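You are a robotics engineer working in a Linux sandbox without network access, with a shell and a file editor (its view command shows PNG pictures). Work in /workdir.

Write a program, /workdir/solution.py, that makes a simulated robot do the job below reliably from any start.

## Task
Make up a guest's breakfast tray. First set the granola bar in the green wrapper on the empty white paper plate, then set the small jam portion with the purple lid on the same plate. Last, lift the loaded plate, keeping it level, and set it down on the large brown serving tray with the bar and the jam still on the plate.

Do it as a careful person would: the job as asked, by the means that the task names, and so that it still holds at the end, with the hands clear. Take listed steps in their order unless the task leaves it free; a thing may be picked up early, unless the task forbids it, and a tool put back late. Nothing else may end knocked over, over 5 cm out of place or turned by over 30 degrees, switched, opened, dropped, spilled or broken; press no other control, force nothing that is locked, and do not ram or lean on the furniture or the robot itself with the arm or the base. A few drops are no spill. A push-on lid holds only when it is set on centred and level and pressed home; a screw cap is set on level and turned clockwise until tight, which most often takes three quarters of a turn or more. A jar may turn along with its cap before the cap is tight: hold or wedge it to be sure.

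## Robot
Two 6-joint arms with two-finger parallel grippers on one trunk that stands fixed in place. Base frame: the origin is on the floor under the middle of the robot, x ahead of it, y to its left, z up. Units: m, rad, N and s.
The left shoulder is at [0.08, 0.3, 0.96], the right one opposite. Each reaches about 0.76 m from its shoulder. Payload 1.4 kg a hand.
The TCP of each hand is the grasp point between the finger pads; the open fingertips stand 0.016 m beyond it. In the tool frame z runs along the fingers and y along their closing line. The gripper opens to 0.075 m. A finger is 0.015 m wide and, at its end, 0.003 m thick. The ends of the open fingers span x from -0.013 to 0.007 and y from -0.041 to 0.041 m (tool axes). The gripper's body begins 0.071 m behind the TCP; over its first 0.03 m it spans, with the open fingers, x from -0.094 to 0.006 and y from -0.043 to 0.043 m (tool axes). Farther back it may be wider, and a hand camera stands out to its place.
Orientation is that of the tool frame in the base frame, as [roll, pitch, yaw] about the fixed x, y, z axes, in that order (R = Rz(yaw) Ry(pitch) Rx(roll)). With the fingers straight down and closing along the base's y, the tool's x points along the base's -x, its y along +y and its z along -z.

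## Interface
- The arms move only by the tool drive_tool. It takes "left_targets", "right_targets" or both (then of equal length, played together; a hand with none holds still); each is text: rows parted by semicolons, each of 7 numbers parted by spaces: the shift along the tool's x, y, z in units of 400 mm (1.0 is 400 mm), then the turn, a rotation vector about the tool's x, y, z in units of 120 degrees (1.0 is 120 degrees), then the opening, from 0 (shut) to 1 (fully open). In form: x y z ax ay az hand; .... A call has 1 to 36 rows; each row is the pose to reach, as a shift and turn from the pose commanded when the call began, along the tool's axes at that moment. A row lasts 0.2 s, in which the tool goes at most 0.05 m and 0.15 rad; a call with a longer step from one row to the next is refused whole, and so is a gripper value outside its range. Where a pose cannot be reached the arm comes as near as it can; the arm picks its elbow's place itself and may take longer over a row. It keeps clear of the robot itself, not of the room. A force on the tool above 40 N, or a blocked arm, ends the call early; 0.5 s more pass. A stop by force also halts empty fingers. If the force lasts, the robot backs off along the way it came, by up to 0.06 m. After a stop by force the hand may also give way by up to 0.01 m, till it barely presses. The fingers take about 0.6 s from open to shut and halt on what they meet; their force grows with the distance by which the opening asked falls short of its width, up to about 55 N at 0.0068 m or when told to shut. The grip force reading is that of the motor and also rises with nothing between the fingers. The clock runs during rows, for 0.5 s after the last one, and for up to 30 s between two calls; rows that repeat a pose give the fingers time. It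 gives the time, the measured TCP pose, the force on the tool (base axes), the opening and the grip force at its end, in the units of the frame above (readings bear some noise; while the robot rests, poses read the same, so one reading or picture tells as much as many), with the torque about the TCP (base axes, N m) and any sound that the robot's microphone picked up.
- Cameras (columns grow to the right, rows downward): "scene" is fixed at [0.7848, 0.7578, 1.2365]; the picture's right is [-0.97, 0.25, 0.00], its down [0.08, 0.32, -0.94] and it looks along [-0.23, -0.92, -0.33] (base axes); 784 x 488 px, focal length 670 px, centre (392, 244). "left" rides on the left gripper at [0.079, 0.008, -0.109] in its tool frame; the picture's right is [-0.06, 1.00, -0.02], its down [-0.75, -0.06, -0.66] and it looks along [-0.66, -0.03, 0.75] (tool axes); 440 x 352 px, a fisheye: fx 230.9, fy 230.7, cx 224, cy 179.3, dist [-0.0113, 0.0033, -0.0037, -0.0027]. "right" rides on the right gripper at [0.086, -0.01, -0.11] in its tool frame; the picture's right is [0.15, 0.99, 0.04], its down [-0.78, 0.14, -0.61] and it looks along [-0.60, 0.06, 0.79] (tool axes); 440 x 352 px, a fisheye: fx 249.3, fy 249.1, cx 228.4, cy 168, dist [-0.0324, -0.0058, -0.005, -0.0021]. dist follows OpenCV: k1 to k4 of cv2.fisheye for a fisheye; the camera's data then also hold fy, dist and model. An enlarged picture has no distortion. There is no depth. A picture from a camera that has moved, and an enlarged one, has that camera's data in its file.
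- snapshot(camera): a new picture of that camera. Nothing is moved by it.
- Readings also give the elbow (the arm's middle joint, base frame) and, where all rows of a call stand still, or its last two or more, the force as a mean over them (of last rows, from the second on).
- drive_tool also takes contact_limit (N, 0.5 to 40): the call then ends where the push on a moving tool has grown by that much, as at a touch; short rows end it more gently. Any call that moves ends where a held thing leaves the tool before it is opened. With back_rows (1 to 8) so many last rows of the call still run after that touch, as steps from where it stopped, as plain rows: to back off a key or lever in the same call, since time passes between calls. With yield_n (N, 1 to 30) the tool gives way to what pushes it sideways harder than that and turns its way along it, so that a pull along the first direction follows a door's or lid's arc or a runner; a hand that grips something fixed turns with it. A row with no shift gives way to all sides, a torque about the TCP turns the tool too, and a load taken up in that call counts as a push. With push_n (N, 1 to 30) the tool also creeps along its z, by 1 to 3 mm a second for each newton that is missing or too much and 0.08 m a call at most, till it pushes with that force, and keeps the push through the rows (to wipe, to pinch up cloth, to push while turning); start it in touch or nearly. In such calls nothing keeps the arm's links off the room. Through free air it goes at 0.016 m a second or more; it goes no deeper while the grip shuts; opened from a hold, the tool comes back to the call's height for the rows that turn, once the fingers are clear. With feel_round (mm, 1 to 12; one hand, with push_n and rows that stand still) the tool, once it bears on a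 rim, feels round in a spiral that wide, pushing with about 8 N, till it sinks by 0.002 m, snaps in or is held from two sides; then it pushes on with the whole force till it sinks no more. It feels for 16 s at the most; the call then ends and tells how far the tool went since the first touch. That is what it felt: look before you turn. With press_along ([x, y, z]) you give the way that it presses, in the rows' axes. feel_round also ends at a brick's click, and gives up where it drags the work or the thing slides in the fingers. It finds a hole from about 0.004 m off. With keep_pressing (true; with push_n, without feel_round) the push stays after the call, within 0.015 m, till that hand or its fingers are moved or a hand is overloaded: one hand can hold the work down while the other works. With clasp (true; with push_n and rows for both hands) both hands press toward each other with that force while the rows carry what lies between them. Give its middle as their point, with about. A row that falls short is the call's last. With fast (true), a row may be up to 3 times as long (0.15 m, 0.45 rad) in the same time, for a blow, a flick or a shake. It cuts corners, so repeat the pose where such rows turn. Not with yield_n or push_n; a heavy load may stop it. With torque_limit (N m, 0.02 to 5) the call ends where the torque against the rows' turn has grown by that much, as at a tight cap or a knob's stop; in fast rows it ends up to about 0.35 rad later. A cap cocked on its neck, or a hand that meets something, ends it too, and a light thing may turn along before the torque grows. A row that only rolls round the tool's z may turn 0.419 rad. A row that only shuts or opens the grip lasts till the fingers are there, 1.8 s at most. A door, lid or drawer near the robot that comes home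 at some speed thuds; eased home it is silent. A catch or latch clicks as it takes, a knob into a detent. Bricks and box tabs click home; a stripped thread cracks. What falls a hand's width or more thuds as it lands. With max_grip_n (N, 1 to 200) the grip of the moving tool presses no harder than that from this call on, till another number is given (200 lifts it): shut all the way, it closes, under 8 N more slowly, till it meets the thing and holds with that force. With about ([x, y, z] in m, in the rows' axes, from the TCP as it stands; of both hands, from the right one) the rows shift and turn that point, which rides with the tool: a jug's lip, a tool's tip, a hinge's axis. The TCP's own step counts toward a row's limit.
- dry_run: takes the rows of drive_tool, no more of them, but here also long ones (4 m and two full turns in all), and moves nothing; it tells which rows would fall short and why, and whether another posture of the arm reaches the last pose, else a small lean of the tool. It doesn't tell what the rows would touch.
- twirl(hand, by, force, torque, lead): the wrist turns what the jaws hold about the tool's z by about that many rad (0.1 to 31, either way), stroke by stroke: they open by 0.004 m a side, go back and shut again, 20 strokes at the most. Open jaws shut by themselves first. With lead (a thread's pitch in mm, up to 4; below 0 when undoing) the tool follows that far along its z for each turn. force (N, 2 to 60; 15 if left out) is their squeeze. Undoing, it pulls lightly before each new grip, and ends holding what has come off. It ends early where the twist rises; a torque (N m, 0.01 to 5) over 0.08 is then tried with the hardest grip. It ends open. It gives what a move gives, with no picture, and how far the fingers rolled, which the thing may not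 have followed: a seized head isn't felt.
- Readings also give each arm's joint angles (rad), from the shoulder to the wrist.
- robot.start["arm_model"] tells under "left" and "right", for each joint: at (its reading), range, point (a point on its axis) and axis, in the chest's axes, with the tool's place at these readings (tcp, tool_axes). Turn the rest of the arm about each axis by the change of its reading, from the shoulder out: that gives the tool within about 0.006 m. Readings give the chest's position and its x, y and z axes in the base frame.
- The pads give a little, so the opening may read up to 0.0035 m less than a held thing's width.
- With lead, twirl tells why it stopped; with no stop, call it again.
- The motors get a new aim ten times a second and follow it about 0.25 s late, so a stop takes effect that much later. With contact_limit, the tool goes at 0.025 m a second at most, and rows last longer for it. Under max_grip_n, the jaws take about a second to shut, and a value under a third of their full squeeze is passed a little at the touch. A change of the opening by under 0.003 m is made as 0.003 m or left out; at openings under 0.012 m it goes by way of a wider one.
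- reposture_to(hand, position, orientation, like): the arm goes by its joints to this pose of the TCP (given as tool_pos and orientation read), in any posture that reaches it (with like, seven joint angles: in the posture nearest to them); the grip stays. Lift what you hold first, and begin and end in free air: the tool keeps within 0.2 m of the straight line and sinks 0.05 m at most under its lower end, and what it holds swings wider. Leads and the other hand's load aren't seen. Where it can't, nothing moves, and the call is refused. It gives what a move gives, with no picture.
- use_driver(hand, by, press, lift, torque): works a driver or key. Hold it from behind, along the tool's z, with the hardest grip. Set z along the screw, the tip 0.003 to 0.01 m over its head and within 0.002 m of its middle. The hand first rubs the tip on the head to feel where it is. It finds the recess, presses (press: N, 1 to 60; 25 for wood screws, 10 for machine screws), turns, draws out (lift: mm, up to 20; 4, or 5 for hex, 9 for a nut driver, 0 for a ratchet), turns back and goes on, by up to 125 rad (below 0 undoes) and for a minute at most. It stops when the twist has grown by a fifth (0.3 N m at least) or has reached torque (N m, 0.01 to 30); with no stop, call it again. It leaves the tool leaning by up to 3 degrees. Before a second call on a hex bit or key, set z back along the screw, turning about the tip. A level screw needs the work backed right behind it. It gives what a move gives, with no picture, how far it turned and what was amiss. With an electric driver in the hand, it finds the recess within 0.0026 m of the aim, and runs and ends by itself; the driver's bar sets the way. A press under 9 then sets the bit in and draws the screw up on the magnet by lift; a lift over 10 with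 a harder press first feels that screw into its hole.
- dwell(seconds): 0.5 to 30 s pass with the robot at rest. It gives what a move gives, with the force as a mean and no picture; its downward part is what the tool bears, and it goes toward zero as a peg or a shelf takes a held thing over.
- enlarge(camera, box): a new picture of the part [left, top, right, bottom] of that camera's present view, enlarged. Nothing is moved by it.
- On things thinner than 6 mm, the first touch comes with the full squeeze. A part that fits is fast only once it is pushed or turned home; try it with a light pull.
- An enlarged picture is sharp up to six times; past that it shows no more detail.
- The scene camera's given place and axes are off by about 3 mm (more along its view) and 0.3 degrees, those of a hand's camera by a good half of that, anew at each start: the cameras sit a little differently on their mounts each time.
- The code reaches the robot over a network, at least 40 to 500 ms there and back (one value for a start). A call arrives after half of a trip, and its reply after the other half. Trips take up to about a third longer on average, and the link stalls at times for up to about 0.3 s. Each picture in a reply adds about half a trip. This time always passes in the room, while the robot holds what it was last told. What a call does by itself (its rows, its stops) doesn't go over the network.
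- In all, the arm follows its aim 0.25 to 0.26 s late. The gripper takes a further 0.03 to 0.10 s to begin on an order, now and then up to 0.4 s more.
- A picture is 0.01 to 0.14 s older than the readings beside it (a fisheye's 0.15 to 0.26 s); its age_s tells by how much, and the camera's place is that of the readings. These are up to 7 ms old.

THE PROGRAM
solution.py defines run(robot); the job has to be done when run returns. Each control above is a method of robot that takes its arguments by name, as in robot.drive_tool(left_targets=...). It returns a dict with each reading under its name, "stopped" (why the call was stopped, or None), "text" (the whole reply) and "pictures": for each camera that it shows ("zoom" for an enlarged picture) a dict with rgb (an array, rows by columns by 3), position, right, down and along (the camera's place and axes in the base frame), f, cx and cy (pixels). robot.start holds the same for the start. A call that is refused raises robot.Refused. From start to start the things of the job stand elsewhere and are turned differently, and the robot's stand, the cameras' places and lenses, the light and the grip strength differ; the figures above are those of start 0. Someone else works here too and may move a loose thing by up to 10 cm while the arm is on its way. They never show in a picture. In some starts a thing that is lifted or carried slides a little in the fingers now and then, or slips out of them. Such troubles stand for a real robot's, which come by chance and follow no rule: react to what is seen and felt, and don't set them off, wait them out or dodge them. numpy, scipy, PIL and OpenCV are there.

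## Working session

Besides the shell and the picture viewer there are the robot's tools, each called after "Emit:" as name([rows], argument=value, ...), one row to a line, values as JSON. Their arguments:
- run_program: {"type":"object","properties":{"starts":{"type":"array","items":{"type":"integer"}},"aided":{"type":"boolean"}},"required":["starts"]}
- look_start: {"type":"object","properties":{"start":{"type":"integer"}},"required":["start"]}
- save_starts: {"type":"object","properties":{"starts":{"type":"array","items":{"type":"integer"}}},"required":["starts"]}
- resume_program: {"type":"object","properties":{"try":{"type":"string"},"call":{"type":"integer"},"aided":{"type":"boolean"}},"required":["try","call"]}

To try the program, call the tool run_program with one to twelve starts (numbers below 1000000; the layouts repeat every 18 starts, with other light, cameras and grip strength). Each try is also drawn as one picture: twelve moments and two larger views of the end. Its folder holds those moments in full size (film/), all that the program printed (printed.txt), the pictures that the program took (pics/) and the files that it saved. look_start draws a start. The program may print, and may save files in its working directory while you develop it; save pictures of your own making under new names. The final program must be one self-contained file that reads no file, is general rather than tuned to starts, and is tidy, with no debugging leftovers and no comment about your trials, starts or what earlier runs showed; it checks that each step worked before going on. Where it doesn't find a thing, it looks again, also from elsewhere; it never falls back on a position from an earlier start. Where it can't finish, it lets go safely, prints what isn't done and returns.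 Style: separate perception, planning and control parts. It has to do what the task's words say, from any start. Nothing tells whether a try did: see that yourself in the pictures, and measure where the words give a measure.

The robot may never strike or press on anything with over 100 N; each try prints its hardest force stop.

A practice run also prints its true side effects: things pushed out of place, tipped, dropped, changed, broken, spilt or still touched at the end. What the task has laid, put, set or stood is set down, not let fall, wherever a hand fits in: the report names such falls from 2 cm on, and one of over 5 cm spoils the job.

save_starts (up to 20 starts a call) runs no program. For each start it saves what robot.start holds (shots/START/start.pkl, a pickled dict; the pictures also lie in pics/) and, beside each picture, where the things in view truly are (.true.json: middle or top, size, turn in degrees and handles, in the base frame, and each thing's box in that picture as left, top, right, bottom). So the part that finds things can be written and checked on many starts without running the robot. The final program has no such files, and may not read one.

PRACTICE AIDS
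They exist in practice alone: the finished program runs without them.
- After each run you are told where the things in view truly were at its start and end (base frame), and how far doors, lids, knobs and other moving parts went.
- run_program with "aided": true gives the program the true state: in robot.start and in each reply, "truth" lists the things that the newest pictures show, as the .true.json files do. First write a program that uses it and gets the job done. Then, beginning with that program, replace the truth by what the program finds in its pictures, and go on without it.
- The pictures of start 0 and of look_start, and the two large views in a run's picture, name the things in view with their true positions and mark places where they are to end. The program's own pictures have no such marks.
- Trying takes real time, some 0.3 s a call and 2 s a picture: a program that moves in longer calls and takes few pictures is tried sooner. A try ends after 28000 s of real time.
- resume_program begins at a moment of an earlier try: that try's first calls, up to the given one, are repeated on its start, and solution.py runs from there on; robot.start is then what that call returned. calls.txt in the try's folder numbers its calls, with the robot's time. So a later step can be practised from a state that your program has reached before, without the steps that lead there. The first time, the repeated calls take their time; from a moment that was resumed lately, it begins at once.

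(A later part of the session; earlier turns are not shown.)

View /workdir/dev/m1.png

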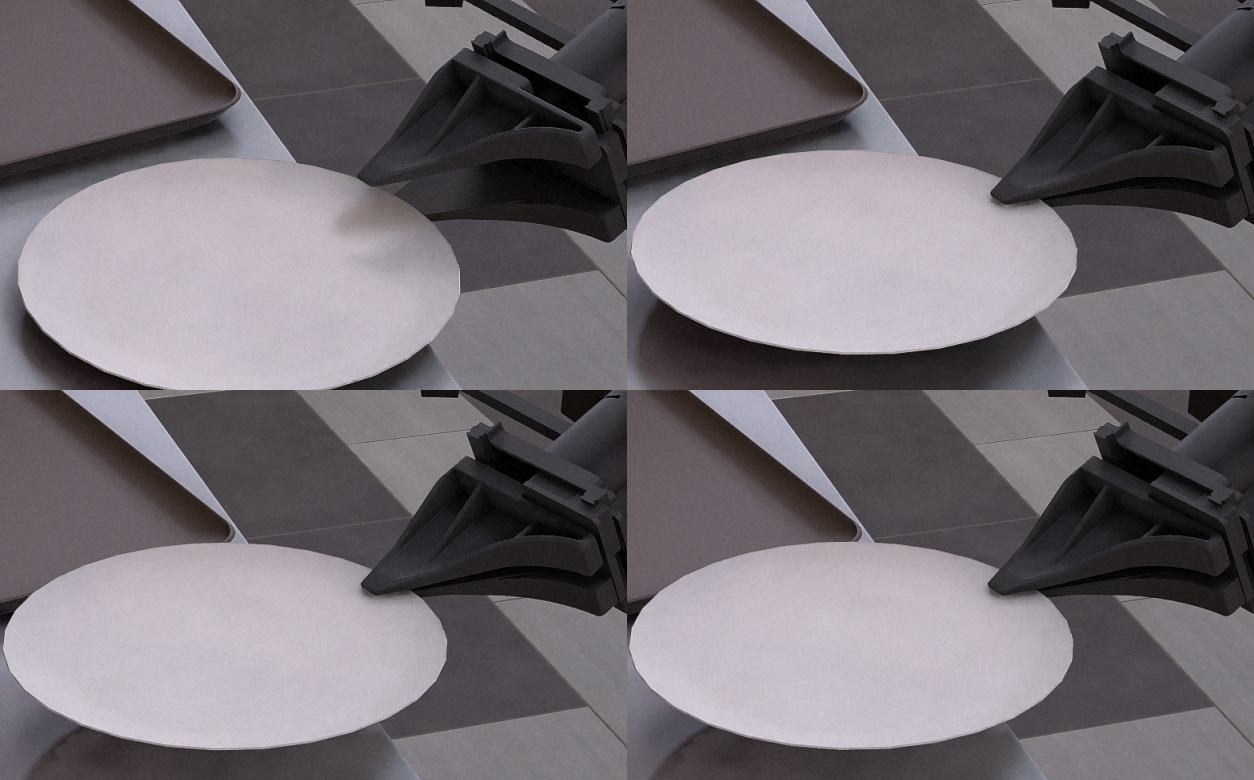

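```bash
cd /workdir/dev && cat mk.sh && wc -l src/*.py && cat src/a_geometry.py src/b_perception.py
```

```text
#!/bin/bash
# mk.sh extra.py : debug build ; mk.sh final : clean build
cd /workdir/dev
if [ "$1" = final ]; then cat src/[a-f]_*.py | grep -v '#DBG$' > ../solution.py; else cat src/*.py "$@" > ../solution.py; fi
python3 -m py_compile ../solution.py
  144 src/a_geometry.py
  232 src/b_perception.py
  245 src/c_world.py
  217 src/d_planning.py
   97 src/e_control.py
   21 src/f_task.py
   50 src/y_debug.py
 1006 total
"""Set the granola bar and the jam on the paper plate, then the plate on the serving tray.

The arms' readings are off by several degrees, so every approach is guided by the hand's own
camera: the outlines of the things in a picture tell where the hand truly is against them.
"""
from dataclasses import dataclass
from itertools import product

import cv2
import numpy as np
from scipy.optimize import least_squares
from scipy.spatial.transform import Rotation

# ======================================================================================
# Geometry
# ======================================================================================

AHEAD, LEFT, UP = np.eye(3)
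FINGERS_DOWN = np.diag([-1.0, 1.0, -1.0])
DEG = np.pi / 180


def turn(vector):
    """Rotation matrix of a rotation vector (or a stack of them)."""
    return Rotation.from_rotvec(vector).as_matrix()


def rotvec(matrix):
    return Rotation.from_matrix(matrix).as_rotvec()


def unit(v):
    return v / (np.linalg.norm(v, axis=-1, keepdims=True) + 1e-12)


def heading(angle):
    return np.stack([np.cos(angle), np.sin(angle), np.zeros(np.shape(angle))], axis=-1)


def bearing(v):
    return np.arctan2(v[1], v[0])


def span(v):
    """Level length of a vector."""
    return np.hypot(v[..., 0], v[..., 1])


def wrap(angle, period=2 * np.pi):
    return (angle + period / 2) % period - period / 2


@dataclass
class Pose:
    """A rigid frame: its origin and its axes as columns."""
    p: np.ndarray
    R: np.ndarray

    def __call__(self, points):
        return np.asarray(points) @ self.R.T + self.p

    def __matmul__(self, other):
        return Pose(self(other.p), self.R @ other.R)

    def inverse(self):
        return Pose(-self.R.T @ self.p, self.R.T)

    def shifted(self, by):
        return Pose(self.p + by, self.R)

    def toward(self, other, part):
        return Pose(self.p + part * (other.p - self.p),
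                    self.R @ turn(part * rotvec(self.R.T @ other.R)))


class Kinematics:
    """Closed-form model of one arm: a swivel, three parallel hinges and a two-joint wrist."""
    JOINTS = [0, 1, 3, 4, 5, 6]

    def __init__(self, start, side):
        model, chest = start["arm_model"][side], np.array(start["chest position"])
        self.rest = np.array(model["at"])[self.JOINTS]
        self.limits = np.array(model["range"])[self.JOINTS]
        self.points = np.array(model["point"])[self.JOINTS] + chest
        self.axes = unit(np.array(model["axis"])[self.JOINTS])
        self.tool = Pose(np.array(model["tcp"]) + chest, turn(rotvec(np.array(model["tool_axes"]).T)))
        self.base = self.points[0]
        points, axes = self.points, self.axes
        wrist = points[4] + axes[4] * ((points[5] - points[4]) @ axes[4])
        self.wrist = self.tool.inverse()(wrist)
        self.links = np.linalg.norm(np.diff([*points[1:4], wrist], axis=0), axis=1)
        along = self.tool.R[:, 2]
        self.signs = np.sign([axes[0, 2], 1, 1, 1, axes[4] @ np.cross(along, axes[1]), axes[5] @ along])
        self.zero = np.zeros(6)
        self.zero = self.rest - self.solve(self.tool.p, self.tool.R)[0]

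    def solve(self, p, R):
        """Joint angles for tool poses (stacks allowed), and the reach that is left to spare."""
        upper, fore, hand = self.links
        wrist = p + R @ self.wrist - self.base
        swivel = np.arctan2(wrist[..., 1], wrist[..., 0])
        local = turn(-swivel[..., None] * UP) @ R
        slope = np.arctan2(local[..., 0, 2], local[..., 2, 2]) % (2 * np.pi)
        out = span(wrist) - hand * np.sin(slope) - span(self.points[1] - self.base)
        high = wrist[..., 2] - hand * np.cos(slope) - (self.points[1] - self.base)[2]
        reach = np.hypot(out, high)
        elbow = np.arccos(np.clip((reach ** 2 - upper ** 2 - fore ** 2) / (2 * upper * fore), -1, 1))
        shoulder = np.arctan2(out, high) - np.arctan2(fore * np.sin(elbow), upper + fore * np.cos(elbow))
        pin = np.sin(slope)[..., None] * local[..., 2, :] - np.cos(slope)[..., None] * local[..., 0, :]
        angles = np.stack([swivel, shoulder, elbow, slope - shoulder - elbow,
                           np.arcsin(np.clip(local[..., 1, 2], -1, 1)),
                           np.arctan2(pin[..., 1], -pin[..., 0])], axis=-1)
        return self.zero + self.signs * angles, upper + fore - reach

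    def slack(self, p, R):
        """About how many metres the poses lie inside what the arm can do (below 0: outside)."""
        angles, spare = self.solve(p, R)
        room = np.minimum(angles - self.limits[:, 0], self.limits[:, 1] - angles).min(axis=-1)
        return np.minimum(spare, 0.15 * room)

    def forward(self, angles):
        """The tool's pose, and each joint's twist (turn, then shift at the origin) as a column."""
        moved, twists = Pose(np.zeros(3), np.eye(3)), []
        for point, axis, change in zip(self.points, self.axes, angles - self.rest):
            now = moved.R @ axis
            twists.append([*now, *np.cross(moved(point), now)])
            spin = turn(axis * change)
            moved = moved @ Pose(point - spin @ point, spin)
        return moved @ self.tool, np.array(twists).T


# The gripper, in tool axes. A finger's corners are given with y counted from its inner face.
FULL_OPENING = 0.075
FINGERTIP = np.array([[x, y, 0.016] for x in (-0.004, 0.007) for y in (0, 0.003)])
FINGER = np.array([*FINGERTIP, [0.007, 0, -0.06], [0.007, 0.028, -0.06], [0.007, 0.028, -0.047],
                   [-0.05, 0.028, -0.05], [-0.06, 0, -0.06]])
PALM = np.array(list(product((-0.094, 0.008), (-0.055, 0.055), (-0.05, -0.13))))


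def finger_points(corners, width):
    """These corners on both fingers at the given opening, one array a finger."""
    return [(corners + LEFT * width / 2) * [1, side, 1] for side in (1, -1)]


# ======================================================================================
# Perception
# ======================================================================================

PLATE_RADIUS, PLATE_WELL, PLATE_HEIGHT = 0.1075, 0.068, 0.017
DISH_FLOOR = 0.003
TRAY_SIZE, TRAY_WALL = np.array([0.4, 0.3, 0.018]), 0.014
BAR_SIZE = np.array([0.109, 0.034, 0.0155])
JAM_SIZE = np.array([0.0505, 0.037, 0.014])
RING = 60
UNSEEN = 0.2


def plate_shape():
    """The plate's rim."""
    return np.array([PLATE_RADIUS * heading(k * 2 * np.pi / RING) + PLATE_HEIGHT * UP for k in range(RING)])


def tray_shape(corner=0.025):
    """The tray's rim, then its foot."""
    ring = []
    for k, signs in enumerate([(1, 1, 2), (-1, 1, 2), (-1, -1, 2), (1, -1, 2)]):
        centre = (TRAY_SIZE / 2 - [corner, corner, 0]) * signs
        ring += [centre + corner * heading(a * DEG) for a in np.linspace(90 * k, 90 * k + 90, 7)]
    ring = np.array(ring + ring[:1])
    way = np.r_[0, np.cumsum(span(np.diff(ring, axis=0)))]
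    even = np.linspace(0, way[-1], RING, endpoint=False)
    rim = np.stack([np.interp(even, way, ring[:, k]) for k in range(3)], axis=1)
    return np.concatenate([rim, rim * [*(1 - 2 * TRAY_WALL / TRAY_SIZE[:2]), 0]])


def bar_shape(rounding=0.007):
    ball = unit(np.array([d for d in product((0, 0.45, 1), repeat=3) if max(d) == 1]))
    corner = BAR_SIZE / 2 - rounding + rounding * ball
    return np.concatenate([corner * signs for signs in product((-1, 1), repeat=3)]) + UP * BAR_SIZE / 2


def jam_shape():
    return np.array([JAM_SIZE * [x, y, 1] for x in (-0.5, 0.5) for y in (-0.5, 0.5)])


X, Y, Z, YAW, SCALE, TILT_X, TILT_Y = range(7)


def placed(shape, state):
    """A shape's points in the base frame, for one state or a stack of them."""
    state = np.asarray(state)
    tilt = np.stack([state[..., TILT_X], state[..., TILT_Y], 0 * state[..., X]], axis=-1)
    axes = turn(tilt) @ turn(state[..., YAW, None] * UP)
    return state[..., None, :3] + state[..., SCALE, None, None] * (shape @ np.swapaxes(axes, -1, -2))


class View:
    """One picture with its camera."""
    BINS = 24

    def __init__(self, picture):
        self.data = picture
        self.rgb = picture["rgb"].astype(np.float32)
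        self.size = np.array(self.rgb.shape[1::-1])
        self.camera = Pose(np.array(picture["position"]),
                           np.array([picture[k] for k in ("right", "down", "along")]).T)
        self.focal = np.array([picture["f"], picture.get("fy", picture["f"])])
        self.centre = np.array([picture["cx"], picture["cy"]])
        self.fisheye = picture.get("model") == "fisheye"
        self.hidden = np.ones(self.rgb.shape[:2], np.uint8)
        self.hidden[3:-3, 3:-3] = 0
        if self.fisheye:
            unlit = (cv2.blur(self.rgb.max(axis=2), (5, 5)) < 9).astype(np.uint8)
            self.hidden |= cv2.dilate(unlit, np.ones((13, 13), np.uint8))
        self.edge_maps = {}

    def project(self, points):
        d = (points - self.camera.p) @ self.camera.R
        off = span(d) + 1e-9
        angle = np.arctan2(off, d[..., 2])
        if self.fisheye:
            radius = angle * np.polyval([*self.data["dist"][::-1], 1], np.minimum(angle, 1.2) ** 2)
        else:
            radius = np.tan(np.minimum(angle, 1.4))
        return self.centre + self.focal * d[..., :2] * (radius / off)[..., None]

    def rays(self, pixels):
        """Unit directions (base frame) through these pixels."""
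        flat = (np.asarray(pixels, float) - self.centre) / self.focal
        radius = span(flat) + 1e-9
        if self.fisheye:
            table = np.linspace(0, 1.2, 100)
            angle = np.interp(radius, table * np.polyval([*self.data["dist"][::-1], 1], table ** 2), table)
        else:
            angle = np.arctan(radius)
        sideways = flat * (np.sin(angle) / radius)[..., None]
        return np.concatenate([sideways, np.cos(angle)[..., None]], axis=-1) @ self.camera.R.T

    def index(self, pixels):
        whole = np.clip(np.rint(pixels), 0, self.size - 1).astype(int)
        return whole[..., 1], whole[..., 0]

    def shows(self, pixels):
        return self.hidden[self.index(pixels)] == 0

    def hide(self, points, margin=5):
        """Mark the picture of a convex body as covering what lies behind it."""
        hull = cv2.convexHull(np.rint(self.project(points)).astype(np.int32))
        cv2.fillConvexPoly(self.hidden, hull, 1)
        cv2.polylines(self.hidden, [hull], True, 1, 2 * margin)

    def brightness(self):
        return np.log(cv2.GaussianBlur(self.rgb.mean(axis=2), (0, 0), 1.0) + 20)

    def edges(self, spread):
        """For each direction, how clearly the picture darkens that way within `spread` pixels."""
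        if spread not in self.edge_maps:
            if spread == 0:
                down, across = np.gradient(-self.brightness())
                strength, angle = np.hypot(across, down), np.arctan2(down, across)
                strength = strength ** 2 / (strength ** 2 + 0.008 ** 2)
                maps = [strength * np.maximum(np.cos(angle - k * 2 * np.pi / self.BINS), 0) ** 16
                        for k in range(self.BINS)]
            else:
                disc = cv2.getStructuringElement(cv2.MORPH_ELLIPSE, (2 * spread + 1,) * 2)
                maps = [cv2.GaussianBlur(cv2.dilate(cv2.GaussianBlur(m, (0, 0), 1.2), disc), (0, 0), spread / 2)
                        for m in self.edges(0)]
            self.edge_maps[spread] = np.array(maps, np.float32)
        return self.edge_maps[spread]


def outward(ring):
    """Outward normals of closed rings of pixels."""
    along = unit(np.roll(ring, -1, axis=-2) - np.roll(ring, 1, axis=-2))
    normals = along[..., ::-1] * [1, -1]
    facing = (normals * (ring - ring.mean(axis=-2, keepdims=True))).sum(axis=(-1, -2), keepdims=True)
    return normals * np.sign(facing)


def silhouette(pixels):
    """The outer edge of one ring of pixels, or of two rings that lie one over the other."""
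    upper, lower = pixels[..., :RING, :], pixels[..., RING:, :]
    if not lower.size:
        return upper
    return np.where(((lower - upper) * outward(upper)).sum(axis=-1, keepdims=True) > 0, lower, upper)


def ring_score(view, ring, polarity, spread):
    """The share of a ring that runs along edges: darker outside (polarity 1) or inside (-1)."""
    normals = polarity * outward(ring)
    bins = np.rint(np.arctan2(normals[..., 1], normals[..., 0]) * view.BINS / (2 * np.pi)).astype(int)
    shown = view.shows(ring)
    response = view.edges(spread)[(bins % view.BINS, *view.index(ring))]
    return np.where(shown, response, UNSEEN).mean(axis=-1)


def best_guess(score, unknowns, tries):
    """The z, taken as about standard normal, with the best score(z, spread): coarse to fine, by sampling."""
    random = np.random.default_rng(0)
    guesses = random.normal(size=(tries, unknowns)) * random.uniform(0.4, 1.3, (tries, 1))
    for spread, keep in ((8, 100), (8, 60), (4, 40), (4, 30), (2, 25), (2, 20), (1, 15), (1, 15), (0, 15), (0, 15)):
        best = guesses[np.argsort(0.002 * (guesses ** 2).sum(axis=1) - score(guesses, spread))[:keep]]
        a, b, c = best[random.integers(keep, size=(3, 700))]
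        jitter = (spread + 1) * 10 ** random.uniform(-3, -1.5, (700, 1)) * random.normal(size=a.shape)
        guesses = np.concatenate([best, a + np.maximum(random.uniform(-0.3, 0.8, (700, 1)), 0) * (b - c) + jitter])
    return guesses[0]


class EdgeMatch:
    """Points of a brightness edge that lie near a ring of pixels."""
    NOISE = 1.5

    def __init__(self, view, ring, polarity, reach):
        self.normals = outward(ring)
        steps = np.arange(-reach - 1, reach + 1.01, 0.25)
        tangents = self.normals[:, ::-1] * [-1, 1]
        grid = ring[:, None] + steps[:, None] * self.normals[:, None]
        light = view.brightness()
        profile = np.mean([cv2.remap(light, (grid + k * tangents[:, None]).astype(np.float32), None,
                                     cv2.INTER_CUBIC) for k in (-2, -1, 0, 1, 2)], axis=0)
        fall = polarity * (profile[:, :-8] - profile[:, 8:]) / 2
        peak = fall.argmax(axis=1)
        self.pixels = ring + steps[4:-4][peak, None] * self.normals
        self.used = ((peak > 0) & (peak < fall.shape[1] - 1) & (fall.max(axis=1) > 0.005)
                     & view.shows(self.pixels) & view.shows(ring))

    def errors(self, pixels):
        return ((silhouette(pixels) - self.pixels) * self.normals).sum(axis=1)[self.used]


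class PatchMatch:
    """The convex outline of a patch of colour, as its extent in each of many directions."""
    NOISE = 3.0
    WAYS = np.array([heading(a * DEG)[:2] for a in range(0, 360, 10)])

    def __init__(self, view, outline):
        self.outline = outline
        extent = outline @ self.WAYS.T
        self.extent = extent.max(axis=0)
        covered = cv2.dilate(view.hidden, np.ones((5, 5), np.uint8))[view.index(outline)] > 0
        self.used = ~((extent > self.extent - 0.5) & covered[:, None]).any(axis=0)
        self.middle = (outline.min(axis=0) + outline.max(axis=0)) / 2

    def errors(self, pixels):
        return ((pixels @ self.WAYS.T).max(axis=0) - self.extent)[self.used]


def colour_patches(view, colour, white):
    """Outlines of the green or purple patches in a picture, given the counter's colour in it."""
    rgb = cv2.GaussianBlur(view.rgb, (0, 0), 0.7) / white
    red, green, blue = np.moveaxis(rgb, 2, 0)
    if colour == "green":
        tint = green - np.maximum(red, blue)
        sure = tint > 0.03 + 0.16 * green
    else:
        tint = (0.4 * red + 0.6 * blue) - green
        balanced = (red - green > 0.3 * (blue - green)) & (blue - green > 0.55 * (red - green))
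        sure = (tint > 0.03 + 0.09 * green) & balanced
    sure = cv2.morphologyEx((sure & (view.hidden == 0)).astype(np.uint8), cv2.MORPH_CLOSE, np.ones((5, 5), np.uint8))
    count, labels, boxes, _ = cv2.connectedComponentsWithStats(sure)
    patches = []
    for label in 1 + np.argsort(-boxes[1:, 4])[:8]:
        left, top, wide, tall, area = boxes[label]
        if area < 20:
            break
        window = np.s_[max(top - 4, 0):top + tall + 4, max(left - 4, 0):left + wide + 4]
        core = (labels[window] == label).astype(np.uint8)
        cue = tint[window] / (rgb[window].mean(axis=2) + 0.6)
        level = 0.4 * np.median(cue[core > 0])
        cue = cue * cv2.dilate(core, np.ones((5, 5), np.uint8))
        fine = cv2.resize(cue.astype(np.float32), None, fx=4, fy=4, interpolation=cv2.INTER_LINEAR) > level
        hull = cv2.convexHull(cv2.findNonZero(fine.astype(np.uint8)))[:, 0]
        patches.append(PatchMatch(view, (hull - 1.5) / 4 + [window[1].start, window[0].start]))
    return patches
```

```bash
cd /workdir/dev && cat src/c_world.py
```

```text
@dataclass(eq=False)
class Thing:
    """A thing of the job. Dishes are told by their edge's polarity, food by its colour."""
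    name: str
    shape: np.ndarray
    size: np.ndarray
    polarity: int = 0
    colour: str = ""
    scale_doubt: float = 0.005
    state: np.ndarray = None

    @property
    def place(self):
        """The middle of its foot."""
        return self.state[:3]

    @property
    def pose(self):
        return Pose(self.place, turn([*self.state[TILT_X:], 0]) @ turn(self.state[YAW] * UP))


class Eye:
    """A camera, with an estimate of how it is tilted (about x and y) and raised against its readings."""

    def __init__(self, name, doubt):
        self.name, self.error, self.doubt = name, np.zeros(3), np.diag(np.square(doubt))

    def truly(self, pose):
        return Pose(pose.p + self.error[2] * UP, turn(self.error * [1, 1, 0]) @ pose.R)

    def as_read(self, pose):
        return Pose(pose.p - self.error[2] * UP, turn(self.error * [-1, -1, 0]) @ pose.R)

    def age(self, joint_travel):
        """The error drifts as the arm changes its posture."""
        self.doubt = self.doubt + np.diag(np.square([0.9 * DEG, 0.9 * DEG, 0.005])) * min(0.1 + joint_travel, 2)


@dataclass
class Sighting:
    """A thing in one picture: its expected state, the doubt about that, and what the picture says."""
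    thing: Thing
    expected: np.ndarray
    doubt: np.ndarray
    state: np.ndarray
    match: object = None


class Reader:
    """Finds things in one view, together with the error of the camera that took it."""

    def __init__(self, view, eye, pivot, counter):
        self.view, self.eye, self.pivot = view, eye, pivot
        self.root = np.linalg.cholesky(eye.doubt)
        self.error, self.doubt, self.misfit, self.found = eye.error, eye.doubt, 0.0, []
        self.white = self.counter_colour(counter)

    def counter_colour(self, height):
        """The colour that the white counter has in this picture."""
        grid = WORK_MIDDLE + WORK_HALF * np.array(list(product(np.linspace(-0.4, 1, 20), np.linspace(-1, 1, 60))))
        pixels = self.pixels(np.c_[grid, np.full(len(grid), height)], self.error)
        pixels = pixels[self.view.shows(pixels)]
        colours = self.view.rgb[self.view.index(pixels)] if len(pixels) > 20 else self.view.rgb.reshape(-1, 3)
        light = colours.min(axis=1)
        return np.median(colours[light >= np.median(light)], axis=0) + 1

    def pixels(self, points, error):
        raised = error[..., None, 2:] * UP
        return self.view.project((points - self.pivot - raised) @ turn(error * [1, 1, 0]) + self.pivot)

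    def outline(self, sighting, error):
        return self.pixels(placed(sighting.thing.shape, sighting.state), error)

    def on_level(self, pixels, height):
        """Where the rays through these pixels meet a level plane."""
        tilt = turn(self.error * [1, 1, 0])
        origin = self.pivot + tilt @ (self.view.camera.p - self.pivot) + self.error[2] * UP
        rays = self.view.rays(pixels) @ tilt.T
        return origin + rays * (height - origin[2]) / np.minimum(rays[..., 2:], -1e-3)

    def adjust(self, sightings, error):
        """Fit the sightings' states and the camera's error. Gives that error, its doubt and the misfit."""
        free = [s.doubt > 0 for s in sightings]

        def residuals(z):
            error, parts = self.eye.error + self.root @ z[:3], [z]
            for s, mask, part in zip(sightings, free, np.split(z[3:], np.cumsum(np.sum(free, axis=1)))):
                s.state = s.expected.copy()
                s.state[mask] += s.doubt[mask] * part
                off = s.match.errors(self.outline(s, error))
                parts.append(off / s.match.NOISE / (1 + (2 * off / s.match.NOISE) ** 2) ** 0.25)
            return np.concatenate(parts)

        guess = [np.linalg.solve(self.root, error - self.eye.error)]
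        guess += [(s.state - s.expected)[mask] / s.doubt[mask] for s, mask in zip(sightings, free)]
        fit = least_squares(residuals, np.concatenate(guess), method="lm", xtol=1e-5, ftol=1e-5)
        residuals(fit.x)
        doubt = self.root @ np.linalg.inv(fit.jac.T @ fit.jac)[:3, :3] @ self.root.T
        return self.eye.error + self.root @ fit.x[:3], doubt, fit.cost

    def find_dish(self, thing, expected, doubt, tries):
        """Look for a dish's edge around its expected state."""
        view, spread = self.view, np.diag(doubt)[doubt > 0]

        def unpack(z):
            return expected + z[..., 3:] @ spread, self.error + z[..., :3] @ np.linalg.cholesky(self.doubt).T

        def score(z, blur):
            state, error = unpack(z)
            ring = silhouette(self.pixels(placed(thing.shape, state), error))
            inner = 0.85 * ring + 0.15 * ring.mean(axis=1, keepdims=True)
            wrong = (wrong_shade[view.index(inner)] * view.shows(inner)).mean(axis=1)
            return ring_score(view, ring, thing.polarity, blur) * (1 - 0.6 * wrong) * in_work_area(state)

        wrong_shade = np.clip(0.5 - 2 * thing.polarity * ((view.rgb / self.white).min(axis=2) - 0.65), 0, 1)
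        state, error = unpack(best_guess(score, 3 + len(spread), tries))
        sighting = Sighting(thing, expected, doubt, state)
        for reach in (3, 2):
            sighting.match = EdgeMatch(view, silhouette(self.outline(sighting, error)), thing.polarity, reach)
            error, _, alone = self.adjust([sighting], error)
        ring = silhouette(self.outline(sighting, error))
        shown = view.shows(ring).mean()
        traced = ring_score(view, ring, thing.polarity, 0) - UNSEEN * (1 - shown)
        trace(thing.name, "shown", shown, "traced", traced)  #DBG
        return traced > max(0.3, 0.45 * shown) and self.accept(sighting, alone)

    def find_food(self, thing, patches, resting):
        """Look for a colour patch of the thing's size and shape; resting(place) is how it would lie there."""
        options = []
        for patch in patches:
            top = resting(thing, self.pivot)[0][Z] + 0.8 * thing.size[2]
            place = self.on_level(patch.middle, top)
            if patch.used.mean() < 0.6 or not in_work_area(place):
                continue
            expected, doubt = resting(thing, place)
            footprint = self.on_level(patch.outline, top)[:, :2].astype(np.float32)
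            _, (one, other), angle = cv2.minAreaRect(footprint)
            if not 0.5 < max(one, other) / thing.size[0] < 4:
                continue
            for yaw in (angle, angle + 90):
                state = expected + np.eye(7)[YAW] * yaw * DEG
                sighting = Sighting(thing, state, doubt, state, patch)
                error, _, misfit = self.adjust([sighting], self.error)
                off = np.abs(patch.errors(self.outline(sighting, error))).mean()
                trace(thing.name, place, "misfit", misfit, "off", off, np.ptp(patch.outline, axis=0))  #DBG
                if misfit < 15 and off < 0.5 + 0.02 * np.ptp(patch.outline, axis=0).max():
                    options.append((misfit, sighting))
        return any(self.accept(sighting, misfit) for misfit, sighting in sorted(options, key=lambda o: o[0]))

    def accept(self, sighting, misfit_alone):
        """Add a sighting, if it agrees with the others on where the counter is."""
        error, doubt, misfit = self.adjust([*self.found, sighting], self.error)
        trace(sighting.thing.name, "accept?", misfit - self.misfit - misfit_alone, "alone", misfit_alone)  #DBG
        if misfit > self.misfit + misfit_alone + 15:
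            return False
        self.found.append(sighting)
        self.error, self.doubt, self.misfit = error, doubt, misfit
        return True

    def commit(self):
        """Fit all that was found at once, and keep the result. Gives the things seen."""
        if self.found:
            self.eye.error, self.eye.doubt, _ = self.adjust(self.found, self.error)
        for s in self.found:
            s.thing.state = s.state
            if any(other.thing.polarity for other in self.found):
                s.thing.scale_doubt = min(s.thing.scale_doubt, 0.025)
        return {s.thing for s in self.found}


WORK_MIDDLE, WORK_HALF = np.array([0.62, 0.0]), np.array([0.28, 0.68])


def in_work_area(place):
    return (np.abs(place[..., :2] - WORK_MIDDLE) < WORK_HALF).all(axis=-1)


class World:
    """What is known of the counter and the four things on it."""

    def __init__(self, shoulder_height):
        self.plate = Thing("plate", plate_shape(), np.array([2 * PLATE_RADIUS] * 2 + [PLATE_HEIGHT]), polarity=1)
        self.tray = Thing("tray", tray_shape(), TRAY_SIZE, polarity=-1, scale_doubt=0.01)
        self.bar = Thing("granola bar", bar_shape(), BAR_SIZE, colour="green", scale_doubt=0.02)
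        self.jam = Thing("jam portion", jam_shape(), JAM_SIZE, colour="purple", scale_doubt=0.06)
        self.counter = shoulder_height - 0.1

    def ground(self, points, dishes=None):
        """The height of what lies under these points: counter, tray or plate."""
        height = np.full(points.shape[:-1], self.counter)
        for dish in (self.tray, self.plate) if dishes is None else dishes:
            if dish.state is None:
                continue
            inset = self.inset(dish, points)
            wall = PLATE_RADIUS - PLATE_WELL if dish is self.plate else TRAY_WALL
            top = dish.place[2] + np.interp(inset, [0, wall], [dish.size[2], DISH_FLOOR])
            height = np.where(inset >= 0, np.maximum(top, height), height)
        return height

    def inset(self, thing, points):
        """How far inside a thing's edge these points lie, seen from above."""
        local = (points - thing.place) @ turn(thing.state[YAW] * UP)
        if thing is self.plate:
            return PLATE_RADIUS - span(local)
        beyond = np.abs(local[..., :2]) - thing.state[SCALE] * thing.size[:2] / 2
        return -span(np.maximum(beyond, 0)) - np.minimum(beyond.max(axis=-1), 0)

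    def resting(self, food, place):
        """The state of a piece of food that lies at this place, and the doubt about it."""
        height = float(self.ground(place))
        scale = 1.0 if food.state is None or food is self.bar else food.state[SCALE]
        on_dish = height > self.counter
        lift, tilt = (0.003, 3 * DEG) if on_dish else (0.001, 0)
        return (np.array([*place[:2], height, 0, scale, 0, 0]),
                np.array([0.1, 0.1, lift, 1, food.scale_doubt, tilt, tilt]))

    def search_plan(self, dish, loose, thorough):
        """Where to look for a dish, nearest first: expected state, doubt and number of samples."""
        lift, tilt = (0.008, 4 * DEG) if loose else (0, 0)
        turns = dish is self.tray
        flat = np.array([*WORK_MIDDLE, self.counter, 0, 1, 0, 0])
        if dish.state is not None:
            last = dish.state.copy() if loose else np.array([*dish.place[:2], self.counter, dish.state[YAW], 1, 0, 0])
            last[SCALE] = 1
            yield last, np.array([0.015, 0.015, lift, 0.05 * turns, dish.scale_doubt, tilt, tilt]), 3000
            if thorough:
                yield last, np.array([0.07, 0.07, lift, 0.3 * turns, dish.scale_doubt, tilt, tilt]), 15000
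        if thorough:
            yield flat, np.array([*0.6 * WORK_HALF, lift, 1.5 * turns, dish.scale_doubt, tilt, tilt]), 40000

    def read(self, view, eye, pivot, wanted, ignored=(), loose_plate=False):
        """Update the things that this view shows; those wanted are sought everywhere. Gives those seen."""
        reader = Reader(view, eye, pivot, self.counter)
        for dish in [self.plate] + [self.tray] * (self.tray in wanted):
            plan = self.search_plan(dish, loose_plate and dish is self.plate, dish in wanted)
            if any(reader.find_dish(dish, *step) for step in plan):
                dish.state = reader.found[-1].state
        for food in (self.bar, self.jam):
            if food not in ignored:
                reader.find_food(food, colour_patches(view, food.colour, reader.white), self.resting)
        seen = reader.commit()
        record(self, reader, wanted, ignored, loose_plate)  #DBG
        return seen
```

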